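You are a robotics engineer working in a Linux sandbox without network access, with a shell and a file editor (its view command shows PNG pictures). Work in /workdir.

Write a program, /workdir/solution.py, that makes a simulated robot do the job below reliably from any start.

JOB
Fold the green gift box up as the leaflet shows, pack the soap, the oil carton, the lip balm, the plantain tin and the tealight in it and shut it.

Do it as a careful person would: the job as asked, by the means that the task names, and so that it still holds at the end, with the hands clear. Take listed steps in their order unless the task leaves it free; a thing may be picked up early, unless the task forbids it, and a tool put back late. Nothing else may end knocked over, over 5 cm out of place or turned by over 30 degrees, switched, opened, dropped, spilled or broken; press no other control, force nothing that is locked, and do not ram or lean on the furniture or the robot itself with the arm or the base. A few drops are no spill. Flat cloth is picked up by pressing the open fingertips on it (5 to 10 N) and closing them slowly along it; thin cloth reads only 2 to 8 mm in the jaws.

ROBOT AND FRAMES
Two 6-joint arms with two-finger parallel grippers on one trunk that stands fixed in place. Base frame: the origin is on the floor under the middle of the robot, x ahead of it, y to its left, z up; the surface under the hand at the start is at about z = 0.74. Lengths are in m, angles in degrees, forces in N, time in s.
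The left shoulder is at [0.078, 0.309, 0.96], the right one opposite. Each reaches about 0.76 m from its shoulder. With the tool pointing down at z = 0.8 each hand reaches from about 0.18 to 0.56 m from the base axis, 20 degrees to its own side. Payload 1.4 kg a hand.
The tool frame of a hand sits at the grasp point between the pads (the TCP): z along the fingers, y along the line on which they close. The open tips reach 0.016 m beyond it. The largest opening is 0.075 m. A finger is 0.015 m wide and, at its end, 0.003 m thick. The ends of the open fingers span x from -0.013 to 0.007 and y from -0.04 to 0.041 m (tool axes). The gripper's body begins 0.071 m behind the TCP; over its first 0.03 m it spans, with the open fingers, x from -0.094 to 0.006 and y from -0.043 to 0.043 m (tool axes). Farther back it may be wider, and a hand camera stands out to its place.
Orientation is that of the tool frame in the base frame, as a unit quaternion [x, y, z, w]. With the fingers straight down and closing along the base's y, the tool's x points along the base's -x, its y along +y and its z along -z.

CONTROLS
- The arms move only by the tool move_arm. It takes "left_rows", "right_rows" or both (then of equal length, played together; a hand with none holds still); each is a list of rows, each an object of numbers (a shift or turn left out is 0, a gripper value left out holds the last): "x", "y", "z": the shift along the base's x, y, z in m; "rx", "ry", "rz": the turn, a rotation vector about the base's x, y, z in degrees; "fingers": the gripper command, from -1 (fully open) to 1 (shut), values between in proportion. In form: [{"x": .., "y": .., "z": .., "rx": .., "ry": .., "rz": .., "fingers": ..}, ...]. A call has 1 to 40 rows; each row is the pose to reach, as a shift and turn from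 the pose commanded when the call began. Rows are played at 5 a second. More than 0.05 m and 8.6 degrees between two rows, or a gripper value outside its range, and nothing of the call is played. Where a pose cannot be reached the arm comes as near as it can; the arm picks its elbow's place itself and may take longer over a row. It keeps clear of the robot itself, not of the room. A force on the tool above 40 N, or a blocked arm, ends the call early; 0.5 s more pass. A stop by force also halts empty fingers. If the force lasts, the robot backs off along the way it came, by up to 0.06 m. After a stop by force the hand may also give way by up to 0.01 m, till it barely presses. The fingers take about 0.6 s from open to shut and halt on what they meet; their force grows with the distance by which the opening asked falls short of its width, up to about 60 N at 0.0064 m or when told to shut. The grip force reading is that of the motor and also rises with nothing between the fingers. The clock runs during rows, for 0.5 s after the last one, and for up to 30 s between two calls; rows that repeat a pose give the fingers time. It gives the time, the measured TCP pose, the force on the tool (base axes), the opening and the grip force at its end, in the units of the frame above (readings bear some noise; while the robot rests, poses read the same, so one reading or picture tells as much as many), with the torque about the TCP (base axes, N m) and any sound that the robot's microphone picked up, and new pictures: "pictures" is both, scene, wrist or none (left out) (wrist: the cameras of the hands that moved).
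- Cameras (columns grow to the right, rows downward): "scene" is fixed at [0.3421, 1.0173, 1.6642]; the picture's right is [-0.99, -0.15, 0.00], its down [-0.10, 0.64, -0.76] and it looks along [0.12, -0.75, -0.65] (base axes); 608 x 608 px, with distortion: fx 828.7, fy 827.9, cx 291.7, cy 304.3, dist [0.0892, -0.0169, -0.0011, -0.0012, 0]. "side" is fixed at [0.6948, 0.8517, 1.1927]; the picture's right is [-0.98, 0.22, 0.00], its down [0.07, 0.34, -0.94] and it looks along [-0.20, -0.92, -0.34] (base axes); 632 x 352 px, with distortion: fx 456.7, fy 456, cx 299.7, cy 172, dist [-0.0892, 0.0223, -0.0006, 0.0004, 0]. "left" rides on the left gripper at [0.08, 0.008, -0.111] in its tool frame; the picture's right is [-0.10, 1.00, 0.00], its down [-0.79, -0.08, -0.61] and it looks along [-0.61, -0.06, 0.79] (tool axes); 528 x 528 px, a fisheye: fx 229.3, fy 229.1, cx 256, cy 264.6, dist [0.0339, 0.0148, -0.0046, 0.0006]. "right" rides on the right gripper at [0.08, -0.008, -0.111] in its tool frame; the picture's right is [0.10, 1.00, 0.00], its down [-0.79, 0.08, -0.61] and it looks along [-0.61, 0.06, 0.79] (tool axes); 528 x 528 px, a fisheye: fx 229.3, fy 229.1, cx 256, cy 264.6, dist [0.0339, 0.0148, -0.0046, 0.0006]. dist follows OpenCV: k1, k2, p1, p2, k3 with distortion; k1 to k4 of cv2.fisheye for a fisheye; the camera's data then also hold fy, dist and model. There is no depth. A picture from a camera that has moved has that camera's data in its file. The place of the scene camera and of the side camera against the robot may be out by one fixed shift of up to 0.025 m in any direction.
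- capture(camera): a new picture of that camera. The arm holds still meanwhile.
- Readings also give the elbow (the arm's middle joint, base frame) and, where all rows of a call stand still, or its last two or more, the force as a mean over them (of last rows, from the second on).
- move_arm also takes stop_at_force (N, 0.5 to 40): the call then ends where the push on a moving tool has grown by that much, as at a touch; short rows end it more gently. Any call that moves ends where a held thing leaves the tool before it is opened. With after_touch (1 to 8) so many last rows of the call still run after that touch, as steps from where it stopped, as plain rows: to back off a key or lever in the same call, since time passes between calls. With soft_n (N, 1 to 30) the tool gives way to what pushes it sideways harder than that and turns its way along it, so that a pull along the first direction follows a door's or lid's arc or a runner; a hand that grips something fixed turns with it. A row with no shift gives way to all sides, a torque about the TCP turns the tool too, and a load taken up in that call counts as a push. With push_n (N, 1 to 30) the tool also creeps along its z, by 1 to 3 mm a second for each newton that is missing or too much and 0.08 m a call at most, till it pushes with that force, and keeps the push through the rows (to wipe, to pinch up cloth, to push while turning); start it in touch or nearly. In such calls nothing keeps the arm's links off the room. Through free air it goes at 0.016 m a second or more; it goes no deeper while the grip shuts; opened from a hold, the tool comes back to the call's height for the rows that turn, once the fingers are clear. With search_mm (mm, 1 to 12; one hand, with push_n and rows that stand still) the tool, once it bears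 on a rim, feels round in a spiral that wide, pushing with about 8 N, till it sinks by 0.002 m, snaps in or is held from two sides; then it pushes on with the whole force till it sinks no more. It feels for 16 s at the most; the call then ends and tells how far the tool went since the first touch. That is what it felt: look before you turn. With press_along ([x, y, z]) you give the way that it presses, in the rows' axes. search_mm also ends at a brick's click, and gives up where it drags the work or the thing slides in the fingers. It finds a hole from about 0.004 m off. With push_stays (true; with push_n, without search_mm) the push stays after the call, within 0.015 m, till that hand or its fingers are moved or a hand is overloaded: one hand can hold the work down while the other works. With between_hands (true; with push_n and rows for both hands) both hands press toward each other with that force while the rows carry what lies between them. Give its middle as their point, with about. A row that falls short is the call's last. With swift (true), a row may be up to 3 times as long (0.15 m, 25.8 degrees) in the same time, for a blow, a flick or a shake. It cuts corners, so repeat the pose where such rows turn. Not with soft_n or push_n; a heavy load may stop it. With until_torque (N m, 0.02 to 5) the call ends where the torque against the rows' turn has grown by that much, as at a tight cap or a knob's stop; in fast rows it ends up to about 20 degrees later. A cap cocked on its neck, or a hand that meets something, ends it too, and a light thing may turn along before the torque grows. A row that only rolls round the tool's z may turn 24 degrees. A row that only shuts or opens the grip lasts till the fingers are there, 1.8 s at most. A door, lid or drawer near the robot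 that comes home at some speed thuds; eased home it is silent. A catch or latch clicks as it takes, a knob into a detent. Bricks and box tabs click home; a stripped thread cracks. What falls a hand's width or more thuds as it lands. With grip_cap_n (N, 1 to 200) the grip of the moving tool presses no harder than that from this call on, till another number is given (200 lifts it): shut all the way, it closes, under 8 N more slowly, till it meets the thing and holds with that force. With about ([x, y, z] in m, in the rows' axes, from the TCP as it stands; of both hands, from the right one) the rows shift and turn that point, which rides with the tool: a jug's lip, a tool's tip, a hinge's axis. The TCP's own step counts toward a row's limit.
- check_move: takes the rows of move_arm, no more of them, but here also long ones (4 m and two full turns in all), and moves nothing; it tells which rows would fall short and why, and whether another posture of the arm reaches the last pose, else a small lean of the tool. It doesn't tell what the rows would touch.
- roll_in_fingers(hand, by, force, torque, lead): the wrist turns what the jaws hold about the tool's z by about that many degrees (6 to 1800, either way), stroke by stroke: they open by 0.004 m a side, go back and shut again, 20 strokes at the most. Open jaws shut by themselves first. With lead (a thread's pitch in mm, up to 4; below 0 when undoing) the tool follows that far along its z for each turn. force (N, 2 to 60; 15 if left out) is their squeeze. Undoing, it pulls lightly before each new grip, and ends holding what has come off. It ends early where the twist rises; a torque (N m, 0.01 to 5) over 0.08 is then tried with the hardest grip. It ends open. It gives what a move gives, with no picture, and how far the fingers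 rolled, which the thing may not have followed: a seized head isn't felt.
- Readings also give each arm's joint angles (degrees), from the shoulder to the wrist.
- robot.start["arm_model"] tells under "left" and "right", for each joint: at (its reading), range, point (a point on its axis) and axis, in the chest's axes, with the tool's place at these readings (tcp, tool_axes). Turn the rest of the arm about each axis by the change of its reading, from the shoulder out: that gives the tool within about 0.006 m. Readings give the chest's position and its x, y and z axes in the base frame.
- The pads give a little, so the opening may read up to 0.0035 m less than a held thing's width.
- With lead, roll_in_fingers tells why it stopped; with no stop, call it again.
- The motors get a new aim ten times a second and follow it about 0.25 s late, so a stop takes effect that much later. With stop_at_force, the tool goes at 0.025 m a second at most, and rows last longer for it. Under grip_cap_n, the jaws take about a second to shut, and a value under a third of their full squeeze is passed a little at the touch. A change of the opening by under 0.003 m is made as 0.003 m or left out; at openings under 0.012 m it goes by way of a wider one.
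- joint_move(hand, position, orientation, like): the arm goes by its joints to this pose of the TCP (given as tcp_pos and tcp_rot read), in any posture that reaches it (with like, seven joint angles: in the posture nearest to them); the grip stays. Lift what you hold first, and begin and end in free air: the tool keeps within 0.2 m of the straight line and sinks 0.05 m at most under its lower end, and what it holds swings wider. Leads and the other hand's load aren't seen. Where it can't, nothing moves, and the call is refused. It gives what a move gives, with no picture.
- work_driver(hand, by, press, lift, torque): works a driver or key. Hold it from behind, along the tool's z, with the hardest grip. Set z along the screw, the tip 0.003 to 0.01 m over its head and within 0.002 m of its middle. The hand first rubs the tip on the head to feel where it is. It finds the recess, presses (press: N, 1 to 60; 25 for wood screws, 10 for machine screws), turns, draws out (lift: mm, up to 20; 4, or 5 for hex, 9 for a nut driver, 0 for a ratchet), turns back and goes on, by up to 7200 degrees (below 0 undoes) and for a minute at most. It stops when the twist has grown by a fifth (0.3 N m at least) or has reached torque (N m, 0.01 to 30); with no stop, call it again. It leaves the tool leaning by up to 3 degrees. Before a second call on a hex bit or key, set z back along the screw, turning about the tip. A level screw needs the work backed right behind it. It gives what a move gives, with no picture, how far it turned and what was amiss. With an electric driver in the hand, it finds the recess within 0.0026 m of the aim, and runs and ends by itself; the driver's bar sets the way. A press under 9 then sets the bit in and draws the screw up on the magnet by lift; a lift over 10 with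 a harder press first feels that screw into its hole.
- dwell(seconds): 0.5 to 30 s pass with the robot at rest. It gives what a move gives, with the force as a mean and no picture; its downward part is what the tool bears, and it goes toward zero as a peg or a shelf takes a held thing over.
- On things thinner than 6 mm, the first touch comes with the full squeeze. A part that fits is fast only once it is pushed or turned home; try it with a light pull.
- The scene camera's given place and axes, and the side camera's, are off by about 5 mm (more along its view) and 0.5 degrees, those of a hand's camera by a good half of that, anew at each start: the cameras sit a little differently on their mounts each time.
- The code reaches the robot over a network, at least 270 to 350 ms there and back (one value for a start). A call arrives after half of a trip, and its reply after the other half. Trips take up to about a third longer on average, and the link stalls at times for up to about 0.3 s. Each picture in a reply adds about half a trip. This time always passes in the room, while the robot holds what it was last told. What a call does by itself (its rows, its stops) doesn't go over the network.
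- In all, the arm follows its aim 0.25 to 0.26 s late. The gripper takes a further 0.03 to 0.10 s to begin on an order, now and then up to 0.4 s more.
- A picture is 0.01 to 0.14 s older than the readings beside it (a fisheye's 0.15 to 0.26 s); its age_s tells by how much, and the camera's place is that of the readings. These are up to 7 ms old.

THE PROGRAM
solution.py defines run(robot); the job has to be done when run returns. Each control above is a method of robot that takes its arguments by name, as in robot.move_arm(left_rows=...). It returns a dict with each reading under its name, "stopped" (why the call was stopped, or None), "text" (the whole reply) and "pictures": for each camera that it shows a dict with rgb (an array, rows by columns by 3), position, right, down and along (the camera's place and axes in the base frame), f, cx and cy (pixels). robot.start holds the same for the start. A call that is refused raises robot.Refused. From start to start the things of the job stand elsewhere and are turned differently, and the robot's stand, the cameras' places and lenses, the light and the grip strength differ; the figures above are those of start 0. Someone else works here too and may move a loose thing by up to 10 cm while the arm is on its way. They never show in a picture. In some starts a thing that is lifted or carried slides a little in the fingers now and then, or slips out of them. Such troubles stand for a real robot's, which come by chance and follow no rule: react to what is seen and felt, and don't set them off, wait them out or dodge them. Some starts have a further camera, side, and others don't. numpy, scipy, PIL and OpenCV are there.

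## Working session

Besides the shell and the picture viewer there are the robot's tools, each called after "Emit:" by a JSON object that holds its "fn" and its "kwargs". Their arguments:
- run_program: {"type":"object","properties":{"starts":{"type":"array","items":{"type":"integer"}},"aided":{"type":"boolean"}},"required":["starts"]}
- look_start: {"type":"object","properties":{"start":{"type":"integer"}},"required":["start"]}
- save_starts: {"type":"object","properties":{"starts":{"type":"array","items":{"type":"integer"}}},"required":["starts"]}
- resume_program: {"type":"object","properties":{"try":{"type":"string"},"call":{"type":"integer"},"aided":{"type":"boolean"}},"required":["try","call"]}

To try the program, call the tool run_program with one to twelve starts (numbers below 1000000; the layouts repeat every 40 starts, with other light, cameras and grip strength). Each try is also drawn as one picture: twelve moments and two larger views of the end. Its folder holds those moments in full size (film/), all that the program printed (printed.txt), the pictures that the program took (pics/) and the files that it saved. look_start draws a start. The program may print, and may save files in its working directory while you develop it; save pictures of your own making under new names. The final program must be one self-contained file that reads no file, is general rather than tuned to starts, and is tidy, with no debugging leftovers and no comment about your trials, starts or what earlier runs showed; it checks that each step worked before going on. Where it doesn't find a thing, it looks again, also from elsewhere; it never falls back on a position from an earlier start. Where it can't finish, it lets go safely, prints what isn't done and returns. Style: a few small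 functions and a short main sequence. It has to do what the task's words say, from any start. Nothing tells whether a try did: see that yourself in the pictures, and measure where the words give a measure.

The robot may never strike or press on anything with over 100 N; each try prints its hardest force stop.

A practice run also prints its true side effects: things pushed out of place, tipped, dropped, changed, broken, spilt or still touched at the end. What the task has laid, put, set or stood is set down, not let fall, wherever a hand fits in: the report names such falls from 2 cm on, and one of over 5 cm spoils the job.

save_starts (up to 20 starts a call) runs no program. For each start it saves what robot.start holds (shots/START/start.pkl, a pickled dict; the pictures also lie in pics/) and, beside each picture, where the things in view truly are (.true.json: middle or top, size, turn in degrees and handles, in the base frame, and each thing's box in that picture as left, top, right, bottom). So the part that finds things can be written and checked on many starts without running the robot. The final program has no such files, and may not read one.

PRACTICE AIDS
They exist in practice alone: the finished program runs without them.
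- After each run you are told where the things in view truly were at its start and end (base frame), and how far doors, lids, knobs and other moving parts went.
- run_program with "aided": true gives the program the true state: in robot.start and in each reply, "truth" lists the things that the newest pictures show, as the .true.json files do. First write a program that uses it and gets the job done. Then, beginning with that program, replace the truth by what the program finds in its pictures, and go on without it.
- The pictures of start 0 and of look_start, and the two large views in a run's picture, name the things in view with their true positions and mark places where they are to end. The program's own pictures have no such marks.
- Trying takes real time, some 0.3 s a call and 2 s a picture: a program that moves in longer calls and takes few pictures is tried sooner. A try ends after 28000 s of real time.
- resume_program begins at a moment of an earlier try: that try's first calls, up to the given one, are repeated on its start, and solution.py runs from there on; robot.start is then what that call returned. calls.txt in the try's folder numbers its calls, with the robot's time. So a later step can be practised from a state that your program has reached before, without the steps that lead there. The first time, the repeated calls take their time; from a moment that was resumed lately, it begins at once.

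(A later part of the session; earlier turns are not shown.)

Emit:
{"fn": "run_program", "kwargs": {"starts": [55,23,74,42,44,45,47,51,54,58,75,78], "aided": true}}

```text
start 55: the program ran to its end; ended at 1360 s after 607 calls; force stops 0; side effects: none; picture: runs/091_start55/film.png
truly, at the start (base frame, m): green gift box middle [0.524, 0.043, 0.741], turned 167.0 degrees; soap middle [0.502, 0.336, 0.75], turned 148.0 degrees; green gift box inside top [0.524, 0.041, 0.743], turned 167.0 degrees; oil carton middle [0.504, -0.427, 0.751], turned -79.0 degrees; lip balm middle [0.555, -0.339, 0.751], turned 77.0 degrees; plantain tin middle [0.45, 0.24, 0.749], turned 6.0 degrees; tealight middle [0.606, 0.264, 0.748], turned 114.0 degrees; lavender oil bottle middle [0.28, 0.71, 0.94], turned -140.0 degrees; lid middle [0.28, 0.71, 0.974], turned -140.0 degrees; green gift box right lid wing middle [0.372, -0.107, 0.741], turned to 0.0 degrees (shut 90.0, open 0.0); eucalyptus oil bottle middle [0.28, 0.78, 0.94], turned 180.0 degrees; green gift box right back ear middle [0.381, -0.017, 0.741], turned to 0.0 degrees (shut 90.0, open 0.0); green gift box lid flap middle [0.467, -0.209, 0.741], turned to 0.0 degrees (shut 90.0, open 0.0); green gift box lid middle [0.485, -0.13, 0.741], turned to -0.0 degrees (shut 90.0, open 0.0); green gift box back wall middle [0.504, -0.046, 0.741], turned to -0.0 degrees (shut 90.0, open 0.0); green gift box right side middle [0.401, 0.071, 0.741], turned to 0.0 degrees (shut 90.0, open 0.0)
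truly, at the end (base frame, m): green gift box middle [0.424, 0.056, 0.741], turned 178.0 degrees; soap middle [0.502, 0.336, 0.75], turned 148.0 degrees; green gift box inside top [0.424, 0.055, 0.743], turned 178.0 degrees; oil carton middle [0.504, -0.427, 0.751], turned -79.0 degrees; lip balm middle [0.555, -0.339, 0.751], turned 77.0 degrees; plantain tin middle [0.444, 0.27, 0.749], turned 7.0 degrees; tealight middle [0.606, 0.264, 0.748], turned 114.0 degrees; lid middle [0.28, 0.71, 0.974], turned -140.0 degrees; lavender oil bottle middle [0.28, 0.71, 0.94], turned -140.0 degrees; green gift box lid flap middle [0.416, -0.202, 0.742], turned to 0.2 degrees (shut 90.0, open 0.0); green gift box wall top middle [0.427, 0.153, 0.784], turned to 32.4 degrees (shut 90.0, open 0.0); green gift box right front ear middle [0.35, 0.125, 0.77], turned to 82.7 degrees (shut 90.0, open 0.0); green gift box inner wall middle [0.426, 0.132, 0.797], turned to 71.5 degrees (shut 90.0, open 0.0); green gift box right lid wing middle [0.303, -0.12, 0.742], turned to 0.0 degrees (shut 90.0, open 0.0); green gift box front wall middle [0.426, 0.138, 0.761], turned to 52.1 degrees (shut 90.0, open 0.0); green gift box lid middle [0.419, -0.121, 0.742], turned to -0.0 degrees (shut 90.0, open 0.0)
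truly, parts that move: green gift box right lid wing turns from 90 (shut) to 0 (open) degrees: 0 at the start, 0 to 0.1 on the way, 0 at the end; green gift box right back ear turns from 90 (shut) to 0 (open) degrees: 0 at the start, -10 to 149.7 on the way, 78.4 at the end; green gift box lid flap turns from 90 (shut) to 0 (open) degrees: 0 at the start, 0 to 0.3 on the way, 0.2 at the end; green gift box lid turns from 90 (shut) to 0 (open) degrees: -0 at the start, -0.2 to 0.9 on the way, -0 at the end; green gift box back wall turns from 90 (shut) to 0 (open) degrees: -0 at the start, -1.2 to 0.2 on the way, 0 at the end; green gift box right side turns from 90 (shut) to 0 (open) degrees: 0 at the start, 0 to 139.4 on the way, 82.6 at the end; green gift box right front ear turns from 90 (shut) to 0 (open) degrees: -0 at the start, -10 to 150.1 on the way, 82.7 at the end; green gift box inner wall turns from 90 (shut) to 0 (open) degrees: -0 at the start, -0.6 to 144.2 on the way, 71.5 at the end
Stopped because the front wall is not locked. Not done: locking the front wall, folding the lid, packing, shutting.

start 23: the program ran to its end; ended at 1935 s after 896 calls; force stops 0; side effects: none; picture: runs/091_start23/film.png
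truly, at the start (base frame, m): green gift box middle [0.318, 0.046, 0.741], turned -158.0 degrees; soap middle [0.326, 0.35, 0.75], turned -95.0 degrees; green gift box inside top [0.319, 0.044, 0.743], turned -158.0 degrees; oil carton middle [0.308, -0.407, 0.751], turned -61.0 degrees; lip balm middle [0.296, -0.325, 0.751], turned 49.0 degrees; plantain tin middle [0.243, 0.257, 0.749], turned -135.0 degrees; tealight middle [0.402, 0.271, 0.748], turned -81.0 degrees; green gift box front wall middle [0.284, 0.13, 0.741], turned to -0.0 degrees (shut 90.0, open 0.0); green gift box wall top middle [0.274, 0.156, 0.741], turned to -0.0 degrees (shut 90.0, open 0.0); green gift box inner wall middle [0.264, 0.182, 0.741], turned to -0.0 degrees (shut 90.0, open 0.0); green gift box left front ear middle [0.401, 0.178, 0.741], turned to -0.0 degrees (shut 90.0, open 0.0); green gift box left side middle [0.435, 0.092, 0.741], turned to 0.0 degrees (shut 90.0, open 0.0); green gift box right front ear middle [0.167, 0.085, 0.741], turned to -0.0 degrees (shut 90.0, open 0.0); green gift box right side middle [0.201, -0.001, 0.741], turned to 0.0 degrees (shut 90.0, open 0.0); green gift box back wall middle [0.352, -0.039, 0.741], turned to -0.0 degrees (shut 90.0, open 0.0); green gift box left back ear middle [0.469, 0.008, 0.741], turned to 0.0 degrees (shut 90.0, open 0.0)
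truly, at the end (base frame, m): green gift box middle [0.321, 0.275, 0.741], turned 178.0 degrees; soap middle [0.345, 0.26, 0.753], turned -82.0 degrees; green gift box inside top [0.321, 0.274, 0.743], turned 178.0 degrees; oil carton middle [0.357, 0.228, 0.754], turned -82.0 degrees; lip balm middle [0.261, 0.246, 0.754], turned -90.0 degrees; plantain tin middle [0.246, 0.303, 0.752], turned -130.0 degrees; tealight middle [0.297, 0.299, 0.751], turned -82.0 degrees; green gift box wall top middle [0.323, 0.339, 0.79], turned to 94.9 degrees (shut 90.0, open 0.0); green gift box front wall middle [0.323, 0.342, 0.766], turned to 89.4 degrees (shut 90.0, open 0.0); green gift box inner wall middle [0.323, 0.335, 0.766], turned to 84.2 degrees (shut 90.0, open 0.0); green gift box left front ear middle [0.396, 0.336, 0.766], turned to 89.6 degrees (shut 90.0, open 0.0); green gift box right side middle [0.22, 0.278, 0.766], turned to 89.8 degrees (shut 90.0, open 0.0); green gift box left side middle [0.423, 0.272, 0.766], turned to 89.8 degrees (shut 90.0, open 0.0); green gift box right lid wing middle [0.22, 0.175, 0.83], turned to 86.6 degrees (shut 90.0, open 0.0); green gift box right back ear middle [0.245, 0.212, 0.766], turned to 84.0 degrees (shut 90.0, open 0.0); green gift box lid middle [0.318, 0.154, 0.825], turned to 53.0 degrees (shut 90.0, open 0.0)
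truly, parts that move: green gift box front wall turns from 90 (shut) to 0 (open) degrees: -0 at the start, -1.7 to 91.5 on the way, 89.4 at the end; green gift box wall top turns from 90 (shut) to 0 (open) degrees: -0 at the start, -0.3 to 128.2 on the way, 94.9 at the end; green gift box inner wall turns from 90 (shut) to 0 (open) degrees: -0 at the start, -1.2 to 110.2 on the way, 84.2 at the end; green gift box left front ear turns from 90 (shut) to 0 (open) degrees: -0 at the start, -34.3 to 149.9 on the way, 89.6 at the end; green gift box left side turns from 90 (shut) to 0 (open) degrees: 0 at the start, 0 to 145.6 on the way, 89.8 at the end; green gift box right front ear turns from 90 (shut) to 0 (open) degrees: -0 at the start, -5.8 to 149.5 on the way, 89.6 at the end; green gift box right side turns from 90 (shut) to 0 (open) degrees: 0 at the start, 0 to 137.3 on the way, 89.8 at the end; green gift box back wall turns from 90 (shut) to 0 (open) degrees: -0 at the start, -0.8 to 90.5 on the way, 37.1 at the end
Stopped because the lid's flap is not tucked in. Not done: shutting.

start 74: the program ran to its end; ended at 2197 s after 1006 calls; force stops 0; side effects: none; picture: runs/091_start74/film.png
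truly, at the start (base frame, m): green gift box middle [0.405, 0.019, 0.741], turned 167.0 degrees; soap middle [0.338, 0.381, 0.75], turned -9.0 degrees; green gift box inside top [0.405, 0.017, 0.743], turned 167.0 degrees; oil carton middle [0.383, -0.374, 0.751], turned -83.0 degrees; lip balm middle [0.336, -0.292, 0.751], turned 177.0 degrees; plantain tin middle [0.372, 0.285, 0.749], turned -25.0 degrees; tealight middle [0.435, 0.294, 0.748], turned -90.0 degrees; green gift box right front ear middle [0.304, 0.138, 0.741], turned to -0.0 degrees (shut 90.0, open 0.0); green gift box lid middle [0.364, -0.154, 0.741], turned to 0.0 degrees (shut 90.0, open 0.0); green gift box right lid wing middle [0.251, -0.13, 0.741], turned to 0.0 degrees (shut 90.0, open 0.0); green gift box wall top middle [0.433, 0.134, 0.741], turned to -0.0 degrees (shut 90.0, open 0.0); green gift box inner wall middle [0.439, 0.161, 0.741], turned to 0.0 degrees (shut 90.0, open 0.0); green gift box back wall middle [0.384, -0.07, 0.741], turned to -0.0 degrees (shut 90.0, open 0.0); green gift box front wall middle [0.426, 0.107, 0.741], turned to -0.0 degrees (shut 90.0, open 0.0); green gift box right back ear middle [0.262, -0.04, 0.741], turned to 0.0 degrees (shut 90.0, open 0.0); green gift box lid flap middle [0.345, -0.233, 0.741], turned to 0.0 degrees (shut 90.0, open 0.0)
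truly, at the end (base frame, m): green gift box middle [0.405, 0.049, 0.741], turned -180.0 degrees; soap middle [0.453, 0.064, 0.753], turned -91.0 degrees; green gift box inside top [0.405, 0.047, 0.743], turned -180.0 degrees; oil carton middle [0.442, 0.011, 0.754], turned -91.0 degrees; lip balm middle [0.358, 0.013, 0.754], turned 91.0 degrees; plantain tin middle [0.341, 0.062, 0.752], turned -20.0 degrees; tealight middle [0.389, 0.063, 0.751], turned -90.0 degrees; green gift box right front ear middle [0.333, 0.112, 0.766], turned to 89.6 degrees (shut 90.0, open 0.0); green gift box wall top middle [0.405, 0.112, 0.79], turned to 94.2 degrees (shut 90.0, open 0.0); green gift box front wall middle [0.405, 0.116, 0.766], turned to 89.4 degrees (shut 90.0, open 0.0); green gift box inner wall middle [0.405, 0.109, 0.766], turned to 84.9 degrees (shut 90.0, open 0.0); green gift box left front ear middle [0.477, 0.113, 0.766], turned to 89.6 degrees (shut 90.0, open 0.0); green gift box right side middle [0.304, 0.048, 0.766], turned to 89.7 degrees (shut 90.0, open 0.0)
truly, parts that move: green gift box right front ear turns from 90 (shut) to 0 (open) degrees: -0 at the start, -17.1 to 150 on the way, 89.6 at the end; green gift box lid turns from 90 (shut) to 0 (open) degrees: 0 at the start, -0.1 to 88.2 on the way, 51.3 at the end; green gift box right lid wing turns from 90 (shut) to 0 (open) degrees: 0 at the start, 0 to 158.8 on the way, 88.1 at the end; green gift box wall top turns from 90 (shut) to 0 (open) degrees: -0 at the start, -0.4 to 127.2 on the way, 94.2 at the end; green gift box inner wall turns from 90 (shut) to 0 (open) degrees: 0 at the start, -4.4 to 109.9 on the way, 84.9 at the end; green gift box back wall turns from 90 (shut) to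 0 (open) degrees: -0 at the start, -1.1 to 90.5 on the way, 85.4 at the end; green gift box front wall turns from 90 (shut) to 0 (open) degrees: -0 at the start, -1.5 to 90.9 on the way, 89.4 at the end; green gift box right back ear turns from 90 (shut) to 0 (open) degrees: 0 at the start, -17.1 to 149.1 on the way, 89.3 at the end
Stopped because the lid's flap is not tucked in. Not done: shutting.

start 42: the program ran to its end; ended at 1814 s after 859 calls; force stops 0; side effects: none; picture: runs/091_start42/film.png
truly, at the start (base frame, m): green gift box middle [0.429, -0.002, 0.741], turned -174.0 degrees; soap middle [0.37, 0.366, 0.75], turned -78.0 degrees; green gift box inside top [0.429, -0.004, 0.743], turned -174.0 degrees; oil carton middle [0.334, -0.406, 0.751], turned -88.0 degrees; lip balm middle [0.35, -0.32, 0.751], turned 39.0 degrees; plantain tin middle [0.349, 0.293, 0.749], turned -86.0 degrees; tealight middle [0.449, 0.277, 0.748], turned 51.0 degrees; green gift box right back ear middle [0.313, -0.105, 0.741], turned to 0.0 degrees (shut 90.0, open 0.0); green gift box right front ear middle [0.294, 0.077, 0.741], turned to -0.0 degrees (shut 90.0, open 0.0); green gift box right lid wing middle [0.333, -0.193, 0.741], turned to 0.0 degrees (shut 90.0, open 0.0); green gift box inner wall middle [0.414, 0.144, 0.741], turned to -0.0 degrees (shut 90.0, open 0.0); green gift box right side middle [0.303, -0.015, 0.741], turned to 0.0 degrees (shut 90.0, open 0.0); green gift box wall top middle [0.417, 0.116, 0.741], turned to -0.0 degrees (shut 90.0, open 0.0); green gift box front wall middle [0.42, 0.089, 0.741], turned to -0.0 degrees (shut 90.0, open 0.0); green gift box back wall middle [0.438, -0.093,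 0.741], turned to -0.0 degrees (shut 90.0, open 0.0); green gift box lid middle [0.447, -0.178, 0.741], turned to -0.0 degrees (shut 90.0, open 0.0)
truly, at the end (base frame, m): green gift box middle [0.4, 0.008, 0.741], turned -179.0 degrees; soap middle [0.445, 0.026, 0.753], turned -89.0 degrees; green gift box inside top [0.4, 0.007, 0.743], turned -179.0 degrees; oil carton middle [0.437, -0.025, 0.754], turned -88.0 degrees; lip balm middle [0.353, -0.027, 0.754], turned 90.0 degrees; plantain tin middle [0.333, 0.026, 0.752], turned -80.0 degrees; tealight middle [0.382, 0.026, 0.751], turned 54.0 degrees; green gift box right front ear middle [0.327, 0.071, 0.766], turned to 89.6 degrees (shut 90.0, open 0.0); green gift box wall top middle [0.399, 0.072, 0.79], turned to 93.7 degrees (shut 90.0, open 0.0); green gift box front wall middle [0.399, 0.075, 0.766], turned to 89.4 degrees (shut 90.0, open 0.0); green gift box inner wall middle [0.399, 0.068, 0.766], turned to 85.5 degrees (shut 90.0, open 0.0); green gift box right back ear middle [0.327, -0.056, 0.766], turned to 89.4 degrees (shut 90.0, open 0.0)
truly, parts that move: green gift box right back ear turns from 90 (shut) to 0 (open) degrees: 0 at the start, -11.1 to 149.5 on the way, 89.4 at the end; green gift box right front ear turns from 90 (shut) to 0 (open) degrees: -0 at the start, -11.1 to 149.4 on the way, 89.6 at the end; green gift box right lid wing turns from 90 (shut) to 0 (open) degrees: 0 at the start, 0 to 155.9 on the way, 88.7 at the end; green gift box inner wall turns from 90 (shut) to 0 (open) degrees: -0 at the start, -4.6 to 109.4 on the way, 85.5 at the end; green gift box right side turns from 90 (shut) to 0 (open) degrees: 0 at the start, 0 to 139.9 on the way, 89.8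 at the end; green gift box wall top turns from 90 (shut) to 0 (open) degrees: -0 at the start, -0.3 to 132.9 on the way, 93.7 at the end; green gift box front wall turns from 90 (shut) to 0 (open) degrees: -0 at the start, -2.1 to 91.9 on the way, 89.4 at the end; green gift box back wall turns from 90 (shut) to 0 (open) degrees: -0 at the start, -1.6 to 90.5 on the way, 87.6 at the end
The box is folded, packed and shut.

start 44: the program ran to its end; ended at 2036 s after 938 calls; force stops 1, the hardest at 40 N; side effects: none; picture: runs/091_start44/film.png
truly, at the start (base frame, m): green gift box middle [0.455, 0.0, 0.741], turned 166.0 degrees; soap middle [0.391, 0.382, 0.75], turned 46.0 degrees; green gift box inside top [0.455, -0.002, 0.743], turned 166.0 degrees; oil carton middle [0.408, -0.37, 0.751], turned -118.0 degrees; lip balm middle [0.438, -0.308, 0.751], turned -90.0 degrees; plantain tin middle [0.359, 0.267, 0.749], turned -161.0 degrees; tealight middle [0.485, 0.291, 0.748], turned -7.0 degrees; green gift box right lid wing middle [0.301, -0.148, 0.741], turned to 0.0 degrees (shut 90.0, open 0.0); green gift box right back ear middle [0.312, -0.059, 0.741], turned to 0.0 degrees (shut 90.0, open 0.0); green gift box right front ear middle [0.355, 0.119, 0.741], turned to -0.0 degrees (shut 90.0, open 0.0); green gift box lid middle [0.414, -0.172, 0.741], turned to -0.0 degrees (shut 90.0, open 0.0); green gift box back wall middle [0.434, -0.089, 0.741], turned to -0.0 degrees (shut 90.0, open 0.0); green gift box right side middle [0.333, 0.03, 0.741], turned to 0.0 degrees (shut 90.0, open 0.0); green gift box inner wall middle [0.49, 0.142, 0.741], turned to -0.0 degrees (shut 90.0, open 0.0); green gift box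 wall top middle [0.484, 0.116, 0.741], turned to -0.0 degrees (shut 90.0, open 0.0); green gift box lid flap middle [0.395, -0.252, 0.741], turned to 0.0 degrees (shut 90.0, open 0.0)
truly, at the end (base frame, m): green gift box middle [0.401, 0.01, 0.741], turned 180.0 degrees; soap middle [0.446, 0.028, 0.753], turned 90.0 degrees; green gift box inside top [0.401, 0.009, 0.743], turned 180.0 degrees; oil carton middle [0.441, -0.024, 0.754], turned -90.0 degrees; lip balm middle [0.352, -0.024, 0.754], turned -90.0 degrees; plantain tin middle [0.337, 0.029, 0.752], turned -166.0 degrees; tealight middle [0.383, 0.029, 0.751], turned 0.0 degrees; green gift box right front ear middle [0.329, 0.074, 0.766], turned to 89.6 degrees (shut 90.0, open 0.0); green gift box wall top middle [0.401, 0.074, 0.79], turned to 91.7 degrees (shut 90.0, open 0.0); green gift box front wall middle [0.401, 0.077, 0.766], turned to 89.4 degrees (shut 90.0, open 0.0); green gift box inner wall middle [0.401, 0.07, 0.766], turned to 87.5 degrees (shut 90.0, open 0.0)
truly, parts that move: green gift box right lid wing turns from 90 (shut) to 0 (open) degrees: 0 at the start, 0 to 160.9 on the way, 95 at the end; green gift box right back ear turns from 90 (shut) to 0 (open) degrees: 0 at the start, -11.7 to 149.8 on the way, 89.4 at the end; green gift box right front ear turns from 90 (shut) to 0 (open) degrees: -0 at the start, -11.7 to 149.9 on the way, 89.6 at the end; green gift box lid turns from 90 (shut) to 0 (open) degrees: -0 at the start, -0.2 to 95.4 on the way, 95.4 at the end; green gift box back wall turns from 90 (shut) to 0 (open) degrees: -0 at the start, -0.8 to 90.5 on the way, 87.6 at the end; green gift box right side turns from 90 (shut) to 0 (open) degrees: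 0 at the start, 0 to 140.2 on the way, 89.8 at the end; green gift box inner wall turns from 90 (shut) to 0 (open) degrees: -0 at the start, -3.9 to 110.1 on the way, 87.5 at the end; green gift box wall top turns from 90 (shut) to 0 (open) degrees: -0 at the start, -0.4 to 128.4 on the way, 91.7 at the end
The box is folded, packed and shut.

start 45: the program ran to its end; ended at 184 s after 92 calls; force stops 0; side effects: none; picture: runs/091_start45/film.png
truly, at the start (base frame, m): green gift box middle [0.418, -0.018, 0.741], turned 167.0 degrees; soap middle [0.387, 0.377, 0.75], turned -60.0 degrees; green gift box inside top [0.418, -0.019, 0.743], turned 167.0 degrees; oil carton middle [0.407, -0.447, 0.751], turned -10.0 degrees; lip balm middle [0.439, -0.367, 0.751], turned -105.0 degrees; plantain tin middle [0.397, 0.253, 0.749], turned 104.0 degrees; tealight middle [0.464, 0.229, 0.748], turned -92.0 degrees; green gift box lid middle [0.377, -0.19, 0.741], turned to -0.0 degrees (shut 90.0, open 0.0); green gift box back wall middle [0.397, -0.106, 0.741], turned to -0.0 degrees (shut 90.0, open 0.0); green gift box right lid wing middle [0.265, -0.166, 0.741], turned to 0.0 degrees (shut 90.0, open 0.0); green gift box lid flap middle [0.358, -0.269, 0.741], turned to 0.0 degrees (shut 90.0, open 0.0); green gift box right back ear middle [0.275, -0.077, 0.741], turned to 0.0 degrees (shut 90.0, open 0.0); green gift box left lid wing middle [0.489, -0.219, 0.741], turned to 0.0 degrees (shut 90.0, open 0.0); green gift box right front ear middle [0.317, 0.102, 0.741], turned to -0.0 degrees (shut 90.0, open 0.0); green gift box right side middle [0.296, 0.012, 0.741], turned to 0.0 degrees (shut 90.0, open 0.0); green gift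 box left back ear middle [0.52, -0.135, 0.741], turned to 0.0 degrees (shut 90.0, open 0.0)
truly, at the end (base frame, m): green gift box middle [0.418, -0.018, 0.741], turned 167.0 degrees; soap middle [0.387, 0.377, 0.75], turned -60.0 degrees; green gift box inside top [0.418, -0.019, 0.743], turned 167.0 degrees; oil carton middle [0.407, -0.447, 0.751], turned -10.0 degrees; lip balm middle [0.439, -0.367, 0.751], turned -105.0 degrees; plantain tin middle [0.397, 0.253, 0.749], turned 104.0 degrees; tealight middle [0.464, 0.229, 0.748], turned -92.0 degrees; lid middle [0.18, 0.71, 0.974], turned -140.0 degrees; lavender oil bottle middle [0.18, 0.71, 0.94], turned -140.0 degrees; green gift box lid flap middle [0.358, -0.269, 0.741], turned to 0.0 degrees (shut 90.0, open 0.0); lid middle [0.18, 0.78, 0.974], turned 180.0 degrees; eucalyptus oil bottle middle [0.18, 0.78, 0.94], turned 180.0 degrees; green gift box lid middle [0.377, -0.19, 0.741], turned to -0.0 degrees (shut 90.0, open 0.0); green gift box right lid wing middle [0.265, -0.166, 0.741], turned to 0.0 degrees (shut 90.0, open 0.0); desk fan middle [0.441, 0.775, 1.099], turned -176.0 degrees; green gift box left lid wing middle [0.489, -0.219, 0.741], turned to 0.0 degrees (shut 90.0, open 0.0)
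truly, parts that move: green gift box lid turns from 90 (shut) to 0 (open) degrees: -0 at the start, -0 to -0 on the way, -0 at the end; green gift box back wall turns from 90 (shut) to 0 (open) degrees: -0 at the start, -0 to -0 on the way, -0 at the end; green gift box right lid wing turns from 90 (shut) to 0 (open) degrees: 0 at the start, 0 to 0 on the way, 0 at the end; green gift box lid flap turns from 90 (shut) to 0 (open) degrees: 0 at the start, 0 to 0 on the way, 0 at the end; green gift box right back ear turns from 90 (shut) to 0 (open) degrees: 0 at the start, 0 to 0 on the way, 0 at the end; green gift box left lid wing turns from 90 (shut) to 0 (open) degrees: 0 at the start, 0 to 0 on the way, 0 at the end; green gift box right front ear turns from 90 (shut) to 0 (open) degrees: -0 at the start, -0 to -0 on the way, -0 at the end; green gift box right side turns from 90 (shut) to 0 (open) degrees: 0 at the start, 0 to 0 on the way, 0 at the end
  return _methods._mean(a, axis=axis, dtype=dtype,
  ret = um.true_divide(
Stopped because the tealight cannot be picked up. Not done: raising the sides, turning the ears in, locking the front wall, folding the lid, packing, shutting.

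start 47: the program ran to its end; ended at 1932 s after 877 calls; force stops 0; side effects: none; picture: runs/091_start47/film.png
truly, at the start (base frame, m): green gift box middle [0.479, 0.014, 0.741], turned -170.0 degrees; soap middle [0.468, 0.383, 0.75], turned 43.0 degrees; green gift box inside top [0.479, 0.012, 0.743], turned -170.0 degrees; oil carton middle [0.457, -0.386, 0.751], turned -91.0 degrees; lip balm middle [0.444, -0.307, 0.751], turned -101.0 degrees; plantain tin middle [0.395, 0.296, 0.749], turned 17.0 degrees; tealight middle [0.517, 0.297, 0.748], turned 123.0 degrees; green gift box right front ear middle [0.339, 0.084, 0.741], turned to -0.0 degrees (shut 90.0, open 0.0); green gift box inner wall middle [0.455, 0.159, 0.741], turned to -0.0 degrees (shut 90.0, open 0.0); green gift box right side middle [0.355, -0.007, 0.741], turned to 0.0 degrees (shut 90.0, open 0.0); green gift box wall top middle [0.459, 0.132, 0.741], turned to -0.0 degrees (shut 90.0, open 0.0); green gift box front wall middle [0.464, 0.104, 0.741], turned to -0.0 degrees (shut 90.0, open 0.0); green gift box right back ear middle [0.37, -0.096, 0.741], turned to 0.0 degrees (shut 90.0, open 0.0); green gift box left front ear middle [0.588, 0.126, 0.741], turned to -0.0 degrees (shut 90.0, open 0.0); green gift box back wall middle [0.494, -0.076, 0.741], turned to -0.0 degrees (shut 90.0, open 0.0); green gift box right lid wing middle [0.395, -0.183, 0.741], turned to 0.0 degrees (shut 90.0, open 0.0)
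truly, at the end (base frame, m): green gift box middle [0.442, 0.006, 0.741], turned -179.0 degrees; soap middle [0.49, 0.022, 0.753], turned 92.0 degrees; green gift box inside top [0.442, 0.004, 0.743], turned -179.0 degrees; plantain tin middle [0.376, 0.027, 0.752], turned 10.0 degrees; tealight middle [0.424, 0.026, 0.751], turned 117.0 degrees; lid middle [0.23, 0.76, 0.974], turned -140.0 degrees; lavender oil bottle middle [0.23, 0.76, 0.94], turned -140.0 degrees; lid middle [0.23, 0.83, 0.974], turned 180.0 degrees; eucalyptus oil bottle middle [0.23, 0.83, 0.94], turned 180.0 degrees; desk fan middle [0.491, 0.825, 1.099], turned -176.0 degrees; green gift box right front ear middle [0.369, 0.068, 0.766], turned to 89.6 degrees (shut 90.0, open 0.0); green gift box right back ear middle [0.369, -0.058, 0.766], turned to 89.4 degrees (shut 90.0, open 0.0); green gift box wall top middle [0.441, 0.07, 0.79], turned to 94.4 degrees (shut 90.0, open 0.0)
truly, parts that move: green gift box right front ear turns from 90 (shut) to 0 (open) degrees: -0 at the start, -10.5 to 149.3 on the way, 89.6 at the end; green gift box inner wall turns from 90 (shut) to 0 (open) degrees: -0 at the start, -1.5 to 106.1 on the way, 84.8 at the end; green gift box right side turns from 90 (shut) to 0 (open) degrees: 0 at the start, 0 to 139.6 on the way, 89.8 at the end; green gift box wall top turns from 90 (shut) to 0 (open) degrees: -0 at the start, -0.6 to 127 on the way, 94.4 at the end; green gift box front wall turns from 90 (shut) to 0 (open) degrees: -0 at the start, -0.7 to 91.6 on the way, 89.4 at the end; green gift box right back ear turns from 90 (shut) to 0 (open) degrees: 0 at the start, -10.5 to 149.6 on the way, 89.4 at the end; green gift box left front ear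 turns from 90 (shut) to 0 (open) degrees: -0 at the start, -8.5 to 149.8 on the way, 89.6 at the end; green gift box back wall turns from 90 (shut) to 0 (open) degrees: -0 at the start, -0.5 to 90.5 on the way, 87.6 at the end
The box is folded, packed and shut.

start 51: the program ran to its end; ended at 2144 s after 1017 calls; force stops 0; side effects: none; picture: runs/091_start51/film.png
truly, at the start (base frame, m): green gift box middle [0.426, 0.08, 0.741], turned 171.0 degrees; soap middle [0.396, 0.386, 0.75], turned -93.0 degrees; green gift box inside top [0.425, 0.079, 0.743], turned 171.0 degrees; oil carton middle [0.41, -0.359, 0.751], turned 76.0 degrees; lip balm middle [0.461, -0.276, 0.751], turned -120.0 degrees; plantain tin middle [0.393, 0.307, 0.749], turned 81.0 degrees; tealight middle [0.493, 0.299, 0.748], turned -76.0 degrees; lid middle [0.18, 0.76, 0.974], turned -140.0 degrees; lavender oil bottle middle [0.18, 0.76, 0.94], turned -140.0 degrees; eucalyptus oil bottle middle [0.18, 0.83, 0.94], turned 180.0 degrees; green gift box lid flap middle [0.387, -0.175, 0.741], turned to 0.0 degrees (shut 90.0, open 0.0); desk fan middle [0.44, 0.825, 1.099], turned -176.0 degrees; green gift box right front ear middle [0.315, 0.191, 0.741], turned to -0.0 degrees (shut 90.0, open 0.0); green gift box right lid wing middle [0.285, -0.08, 0.741], turned to 0.0 degrees (shut 90.0, open 0.0); green gift box lid middle [0.399, -0.095, 0.741], turned to -0.0 degrees (shut 90.0, open 0.0); green gift box inner wall middle [0.448, 0.225, 0.741], turned to -0.0 degrees (shut 90.0, open 0.0)
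truly, at the end (base frame, m): green gift box middle [0.411, 0.034, 0.741], turned 179.0 degrees; soap middle [0.457, 0.048, 0.753], turned -91.0 degrees; green gift box inside top [0.411, 0.032, 0.743], turned 179.0 degrees; oil carton middle [0.449, -0.005, 0.754], turned 89.0 degrees; lip balm middle [0.364, -0.004, 0.754], turned -90.0 degrees; plantain tin middle [0.347, 0.047, 0.752], turned 70.0 degrees; tealight middle [0.394, 0.05, 0.751], turned -72.0 degrees; green gift box right front ear middle [0.34, 0.099, 0.766], turned to 89.6 degrees (shut 90.0, open 0.0); green gift box wall top middle [0.412, 0.097, 0.79], turned to 93.1 degrees (shut 90.0, open 0.0); green gift box front wall middle [0.412, 0.101, 0.766], turned to 89.4 degrees (shut 90.0, open 0.0); green gift box inner wall middle [0.412, 0.094, 0.766], turned to 86.0 degrees (shut 90.0, open 0.0); green gift box lid middle [0.409, -0.051, 0.84], turned to 50.5 degrees (shut 90.0, open 0.0); green gift box right lid wing middle [0.313, -0.03, 0.839], turned to 89.9 degrees (shut 90.0, open 0.0)
truly, parts that move: green gift box lid flap turns from 90 (shut) to 0 (open) degrees: 0 at the start, 0 to 125 on the way, 57 at the end; green gift box right front ear turns from 90 (shut) to 0 (open) degrees: -0 at the start, -2.8 to 149.5 on the way, 89.6 at the end; green gift box right lid wing turns from 90 (shut) to 0 (open) degrees: 0 at the start, 0 to 156.8 on the way, 89.9 at the end; green gift box lid turns from 90 (shut) to 0 (open) degrees: -0 at the start, -0.2 to 84.7 on the way, 50.5 at the end; green gift box inner wall turns from 90 (shut) to 0 (open) degrees: -0 at the start, -2.6 to 108.9 on the way, 86 at the end; green gift box wall top turns from 90 (shut) to 0 (open) degrees: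 -0 at the start, -0.4 to 127.7 on the way, 93.1 at the end; green gift box front wall turns from 90 (shut) to 0 (open) degrees: -0 at the start, -1.2 to 92.6 on the way, 89.4 at the end; green gift box right side turns from 90 (shut) to 0 (open) degrees: 0 at the start, 0 to 135.8 on the way, 89.6 at the end
Stopped because the lid's flap is not tucked in. Not done: shutting.

start 54: the program ran to its end; ended at 2347 s after 1024 calls; force stops 0; side effects: none; picture: runs/091_start54/film.png
truly, at the start (base frame, m): green gift box middle [0.489, -0.061, 0.741], turned 177.0 degrees; soap middle [0.442, 0.325, 0.75], turned 51.0 degrees; green gift box inside top [0.489, -0.063, 0.743], turned 177.0 degrees; oil carton middle [0.482, -0.462, 0.751], turned -79.0 degrees; lip balm middle [0.491, -0.41, 0.751], turned -90.0 degrees; plantain tin middle [0.412, 0.217, 0.749], turned -28.0 degrees; tealight middle [0.501, 0.171, 0.748], turned 29.0 degrees; green gift box right lid wing middle [0.365, -0.235, 0.741], turned to 0.0 degrees (shut 90.0, open 0.0); green gift box right back ear middle [0.359, -0.146, 0.741], turned to 0.0 degrees (shut 90.0, open 0.0); green gift box lid middle [0.48, -0.238, 0.741], turned to -0.0 degrees (shut 90.0, open 0.0); green gift box right front ear middle [0.367, 0.037, 0.741], turned to -0.0 degrees (shut 90.0, open 0.0); green gift box back wall middle [0.484, -0.152, 0.741], turned to -0.0 degrees (shut 90.0, open 0.0); green gift box lid flap middle [0.477, -0.319, 0.741], turned to 0.0 degrees (shut 90.0, open 0.0); green gift box right side middle [0.363, -0.055, 0.741], turned to 0.0 degrees (shut 90.0, open 0.0); green gift box inner wall middle [0.496, 0.086, 0.741], turned to -0.0 degrees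 (shut 90.0, open 0.0); green gift box wall top middle [0.494, 0.058, 0.741], turned to -0.0 degrees (shut 90.0, open 0.0)
truly, at the end (base frame, m): green gift box middle [0.477, 0.012, 0.741], turned 180.0 degrees; soap middle [0.52, 0.029, 0.753], turned 90.0 degrees; green gift box inside top [0.477, 0.01, 0.743], turned 180.0 degrees; oil carton middle [0.522, -0.021, 0.754], turned 92.0 degrees; lip balm middle [0.429, -0.018, 0.754], turned -90.0 degrees; plantain tin middle [0.411, 0.031, 0.752], turned -21.0 degrees; tealight middle [0.46, 0.027, 0.751], turned 62.0 degrees; desk fan middle [0.491, 0.725, 1.099], turned -176.0 degrees; green gift box right lid wing middle [0.378, -0.088, 0.841], turned to 87.3 degrees (shut 90.0, open 0.0); desk fan speed dial middle [0.486, 0.795, 0.947], turned to 0.0 degrees (shut 0.0, open 120.0); green gift box lid flap middle [0.476, -0.103, 0.903], turned to 75.1 degrees (shut 90.0, open 0.0); green gift box lid middle [0.476, -0.106, 0.834], turned to 34.3 degrees (shut 90.0, open 0.0); desk fan vanes middle [0.488, 0.766, 1.165], turned to 0.0 degrees (shut 0.0, open 180.0); green gift box right front ear middle [0.405, 0.076, 0.766], turned to 89.6 degrees (shut 90.0, open 0.0)
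truly, parts that move: green gift box right lid wing turns from 90 (shut) to 0 (open) degrees: 0 at the start, 0 to 150.9 on the way, 87.3 at the end; green gift box right back ear turns from 90 (shut) to 0 (open) degrees: 0 at the start, -13.8 to 149.3 on the way, 85.7 at the end; green gift box lid turns from 90 (shut) to 0 (open) degrees: -0 at the start, -0.1 to 64.6 on the way, 34.3 at the end; green gift box right front ear turns from 90 (shut) to 0 (open) degrees: -0 at the start, -13.8 to 149.7 on the way, 89.6 at the end; green gift box back wall turns from 90 (shut) to 0 (open) degrees: -0 at the start, -0.8 to 61.5 on the way, 41.9 at the end; green gift box lid flap turns from 90 (shut) to 0 (open) degrees: 0 at the start, 0 to 137.8 on the way, 75.1 at the end; green gift box right side turns from 90 (shut) to 0 (open) degrees: 0 at the start, 0 to 141.2 on the way, 89.4 at the end; green gift box inner wall turns from 90 (shut) to 0 (open) degrees: -0 at the start, -1.4 to 103.8 on the way, 87.2 at the end
Stopped because the tealight is nowhere to be seen. Not done: packing, shutting.

start 58: the program ran to its end; ended at 1803 s after 833 calls; force stops 0; side effects: none; picture: runs/091_start58/film.png
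truly, at the start (base frame, m): green gift box middle [0.461, 0.069, 0.741], turned -173.0 degrees; soap middle [0.409, 0.405, 0.75], turned 108.0 degrees; green gift box inside top [0.461, 0.067, 0.743], turned -173.0 degrees; oil carton middle [0.47, -0.363, 0.751], turned -90.0 degrees; lip balm middle [0.477, -0.297, 0.751], turned 91.0 degrees; plantain tin middle [0.41, 0.296, 0.749], turned -124.0 degrees; tealight middle [0.532, 0.302, 0.748], turned -108.0 degrees; green gift box right lid wing middle [0.368, -0.123, 0.741], turned to 0.0 degrees (shut 90.0, open 0.0); green gift box right back ear middle [0.346, -0.036, 0.741], turned to 0.0 degrees (shut 90.0, open 0.0); lid middle [0.23, 0.76, 0.974], turned -140.0 degrees; green gift box lid middle [0.482, -0.107, 0.741], turned to -0.0 degrees (shut 90.0, open 0.0); lavender oil bottle middle [0.23, 0.76, 0.94], turned -140.0 degrees; green gift box right side middle [0.335, 0.054, 0.741], turned to 0.0 degrees (shut 90.0, open 0.0); green gift box back wall middle [0.472, -0.022, 0.741], turned to -0.0 degrees (shut 90.0, open 0.0); green gift box lid flap middle [0.491, -0.188, 0.741], turned to 0.0 degrees (shut 90.0, open 0.0); green gift box right front ear middle [0.325, 0.146, 0.741], turned to -0.0 degrees (shut 90.0, open 0.0)
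truly, at the end (base frame, m): green gift box middle [0.418, 0.009, 0.741], turned 180.0 degrees; green gift box inside top [0.418, 0.008, 0.743], turned 180.0 degrees; oil carton middle [0.457, -0.025, 0.754], turned -90.0 degrees; lip balm middle [0.368, -0.026, 0.754], turned 90.0 degrees; plantain tin middle [0.359, 0.026, 0.752], turned -116.0 degrees; tealight middle [0.403, 0.031, 0.751], turned -102.0 degrees; lid middle [0.23, 0.76, 0.974], turned -140.0 degrees; lavender oil bottle middle [0.23, 0.76, 0.94], turned -140.0 degrees; lid middle [0.23, 0.83, 0.974], turned 180.0 degrees; eucalyptus oil bottle middle [0.23, 0.83, 0.94], turned 180.0 degrees; green gift box right front ear middle [0.345, 0.073, 0.766], turned to 89.6 degrees (shut 90.0, open 0.0); green gift box wall top middle [0.418, 0.073, 0.791], turned to 87.9 degrees (shut 90.0, open 0.0); desk fan middle [0.491, 0.825, 1.099], turned -176.0 degrees; green gift box front wall middle [0.418, 0.076, 0.766], turned to 89.4 degrees (shut 90.0, open 0.0); green gift box inner wall middle [0.418, 0.069, 0.767], turned to 91.2 degrees (shut 90.0, open 0.0)
truly, parts that move: green gift box right lid wing turns from 90 (shut) to 0 (open) degrees: 0 at the start, 0 to 151.7 on the way, 89.6 at the end; green gift box right back ear turns from 90 (shut) to 0 (open) degrees: 0 at the start, -12.4 to 149.7 on the way, 89.5 at the end; green gift box lid turns from 90 (shut) to 0 (open) degrees: -0 at the start, -0.1 to 95.3 on the way, 95.3 at the end; green gift box right side turns from 90 (shut) to 0 (open) degrees: 0 at the start, 0 to 140.5 on the way, 89.7 at the end; green gift box back wall turns from 90 (shut) to 0 (open) degrees: -0 at the start, -1.5 to 90.5 on the way, 87.6 at the end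; green gift box lid flap turns from 90 (shut) to 0 (open) degrees: 0 at the start, 0 to 117.2 on the way, 84.3 at the end; green gift box right front ear turns from 90 (shut) to 0 (open) degrees: -0 at the start, -12.4 to 150 on the way, 89.6 at the end; green gift box inner wall turns from 90 (shut) to 0 (open) degrees: -0 at the start, -1.5 to 106.1 on the way, 91.2 at the end
The box is folded, packed and shut.

start 75: the program ran to its end; ended at 2592 s after 1240 calls; force stops 0; side effects: none; picture: runs/091_start75/film.png
truly, at the start (base frame, m): green gift box middle [0.476, 0.052, 0.741], turned 179.0 degrees; soap middle [0.461, 0.384, 0.75], turned -78.0 degrees; green gift box inside top [0.476, 0.05, 0.743], turned 179.0 degrees; oil carton middle [0.441, -0.407, 0.751], turned -23.0 degrees; lip balm middle [0.486, -0.323, 0.751], turned -103.0 degrees; plantain tin middle [0.414, 0.306, 0.749], turned -81.0 degrees; tealight middle [0.534, 0.294, 0.748], turned -104.0 degrees; green gift box right lid wing middle [0.359, -0.127, 0.741], turned to 0.0 degrees (shut 90.0, open 0.0); green gift box right back ear middle [0.349, -0.038, 0.741], turned to 0.0 degrees (shut 90.0, open 0.0); green gift box lid middle [0.474, -0.126, 0.741], turned to -0.0 degrees (shut 90.0, open 0.0); green gift box lid flap middle [0.474, -0.207, 0.741], turned to 0.0 degrees (shut 90.0, open 0.0); lid middle [0.23, 0.76, 0.974], turned -140.0 degrees; green gift box right side middle [0.35, 0.053, 0.741], turned to 0.0 degrees (shut 90.0, open 0.0); green gift box back wall middle [0.475, -0.04, 0.741], turned to -0.0 degrees (shut 90.0, open 0.0); lavender oil bottle middle [0.23, 0.76, 0.94], turned -140.0 degrees; green gift box right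 front ear middle [0.351, 0.145, 0.741], turned to -0.0 degrees (shut 90.0, open 0.0)
truly, at the end (base frame, m): green gift box middle [0.436, 0.009, 0.741], turned 175.0 degrees; soap middle [0.482, 0.021, 0.753], turned -94.0 degrees; green gift box inside top [0.436, 0.007, 0.743], turned 175.0 degrees; oil carton middle [0.471, -0.028, 0.754], turned -95.0 degrees; lip balm middle [0.391, -0.024, 0.754], turned -93.0 degrees; plantain tin middle [0.372, 0.027, 0.752], turned -84.0 degrees; tealight middle [0.42, 0.027, 0.751], turned -100.0 degrees; lid middle [0.23, 0.76, 0.974], turned -140.0 degrees; green gift box lid middle [0.429, -0.073, 0.84], turned to 53.1 degrees (shut 90.0, open 0.0); green gift box right front ear middle [0.369, 0.078, 0.766], turned to 89.6 degrees (shut 90.0, open 0.0); green gift box right lid wing middle [0.334, -0.046, 0.838], turned to 89.9 degrees (shut 90.0, open 0.0); green gift box lid flap middle [0.432, -0.039, 0.908], turned to 49.3 degrees (shut 90.0, open 0.0); green gift box wall top middle [0.441, 0.072, 0.79], turned to 92.8 degrees (shut 90.0, open 0.0)
truly, parts that move: green gift box right lid wing turns from 90 (shut) to 0 (open) degrees: 0 at the start, 0 to 155.9 on the way, 89.9 at the end; green gift box right back ear turns from 90 (shut) to 0 (open) degrees: 0 at the start, -14.1 to 150 on the way, 90 at the end; green gift box lid turns from 90 (shut) to 0 (open) degrees: -0 at the start, -0.2 to 88.7 on the way, 53.1 at the end; green gift box lid flap turns from 90 (shut) to 0 (open) degrees: 0 at the start, 0 to 111.7 on the way, 49.3 at the end; green gift box right side turns from 90 (shut) to 0 (open) degrees: 0 at the start, 0 to 141.3 on the way, 89.5 at the end; green gift box back wall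 turns from 90 (shut) to 0 (open) degrees: -0 at the start, -0.6 to 90.5 on the way, 66.1 at the end; green gift box right front ear turns from 90 (shut) to 0 (open) degrees: -0 at the start, -14.1 to 150.3 on the way, 89.6 at the end; green gift box inner wall turns from 90 (shut) to 0 (open) degrees: -0 at the start, -4.3 to 109.3 on the way, 86.3 at the end
Stopped because the lid's flap is not tucked in. Not done: shutting.

start 78: the program ran to its end; ended at 1868 s after 865 calls; force stops 0; side effects: none; picture: runs/091_start78/film.png
truly, at the start (base frame, m): green gift box middle [0.477, 0.066, 0.741], turned -174.0 degrees; soap middle [0.487, 0.388, 0.75], turned 1.0 degrees; green gift box inside top [0.477, 0.064, 0.743], turned -174.0 degrees; oil carton middle [0.479, -0.407, 0.751], turned -12.0 degrees; lip balm middle [0.478, -0.299, 0.751], turned 93.0 degrees; plantain tin middle [0.427, 0.291, 0.749], turned -112.0 degrees; tealight middle [0.563, 0.289, 0.748], turned -92.0 degrees; green gift box right back ear middle [0.361, -0.037, 0.741], turned to 0.0 degrees (shut 90.0, open 0.0); lavender oil bottle middle [0.23, 0.76, 0.94], turned -140.0 degrees; green gift box right lid wing middle [0.381, -0.125, 0.741], turned to 0.0 degrees (shut 90.0, open 0.0); green gift box right side middle [0.351, 0.053, 0.741], turned to 0.0 degrees (shut 90.0, open 0.0); green gift box lid middle [0.495, -0.11, 0.741], turned to -0.0 degrees (shut 90.0, open 0.0); green gift box back wall middle [0.486, -0.025, 0.741], turned to -0.0 degrees (shut 90.0, open 0.0); green gift box lid flap middle [0.504, -0.191, 0.741], turned to 0.0 degrees (shut 90.0, open 0.0); green gift box right front ear middle [0.342, 0.145, 0.741], turned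 to -0.0 degrees (shut 90.0, open 0.0); desk fan middle [0.49, 0.825, 1.099], turned -176.0 degrees
truly, at the end (base frame, m): green gift box middle [0.443, 0.011, 0.741], turned -180.0 degrees; soap middle [0.488, 0.029, 0.753], turned -89.0 degrees; green gift box inside top [0.443, 0.009, 0.743], turned -180.0 degrees; oil carton middle [0.482, -0.023, 0.754], turned -90.0 degrees; lip balm middle [0.393, -0.026, 0.754], turned 90.0 degrees; plantain tin middle [0.38, 0.027, 0.752], turned -121.0 degrees; tealight middle [0.425, 0.027, 0.751], turned -162.0 degrees; green gift box right front ear middle [0.37, 0.074, 0.766], turned to 89.6 degrees (shut 90.0, open 0.0); desk fan middle [0.49, 0.825, 1.099], turned -176.0 degrees; green gift box wall top middle [0.442, 0.074, 0.79], turned to 94.1 degrees (shut 90.0, open 0.0); green gift box front wall middle [0.442, 0.078, 0.766], turned to 89.4 degrees (shut 90.0, open 0.0)
truly, parts that move: green gift box right back ear turns from 90 (shut) to 0 (open) degrees: 0 at the start, -18.5 to 149.7 on the way, 89.4 at the end; green gift box right lid wing turns from 90 (shut) to 0 (open) degrees: 0 at the start, 0 to 159.2 on the way, 88.6 at the end; green gift box right side turns from 90 (shut) to 0 (open) degrees: 0 at the start, 0 to 142.7 on the way, 89.8 at the end; green gift box lid turns from 90 (shut) to 0 (open) degrees: -0 at the start, -0.2 to 95.5 on the way, 95.4 at the end; green gift box back wall turns from 90 (shut) to 0 (open) degrees: -0 at the start, -1.4 to 90.5 on the way, 87.6 at the end; green gift box lid flap turns from 90 (shut) to 0 (open) degrees: 0 at the start, 0 to 115.8 on the way, 84.2 at the end; green gift box right front ear turns from 90 (shut) to 0 (open) degrees: -0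 at the start, -18.5 to 149.6 on the way, 89.6 at the end; green gift box front wall turns from 90 (shut) to 0 (open) degrees: -0 at the start, -1 to 92 on the way, 89.4 at the end
Stopped because the lid is not quite down. Not done: shutting.
```

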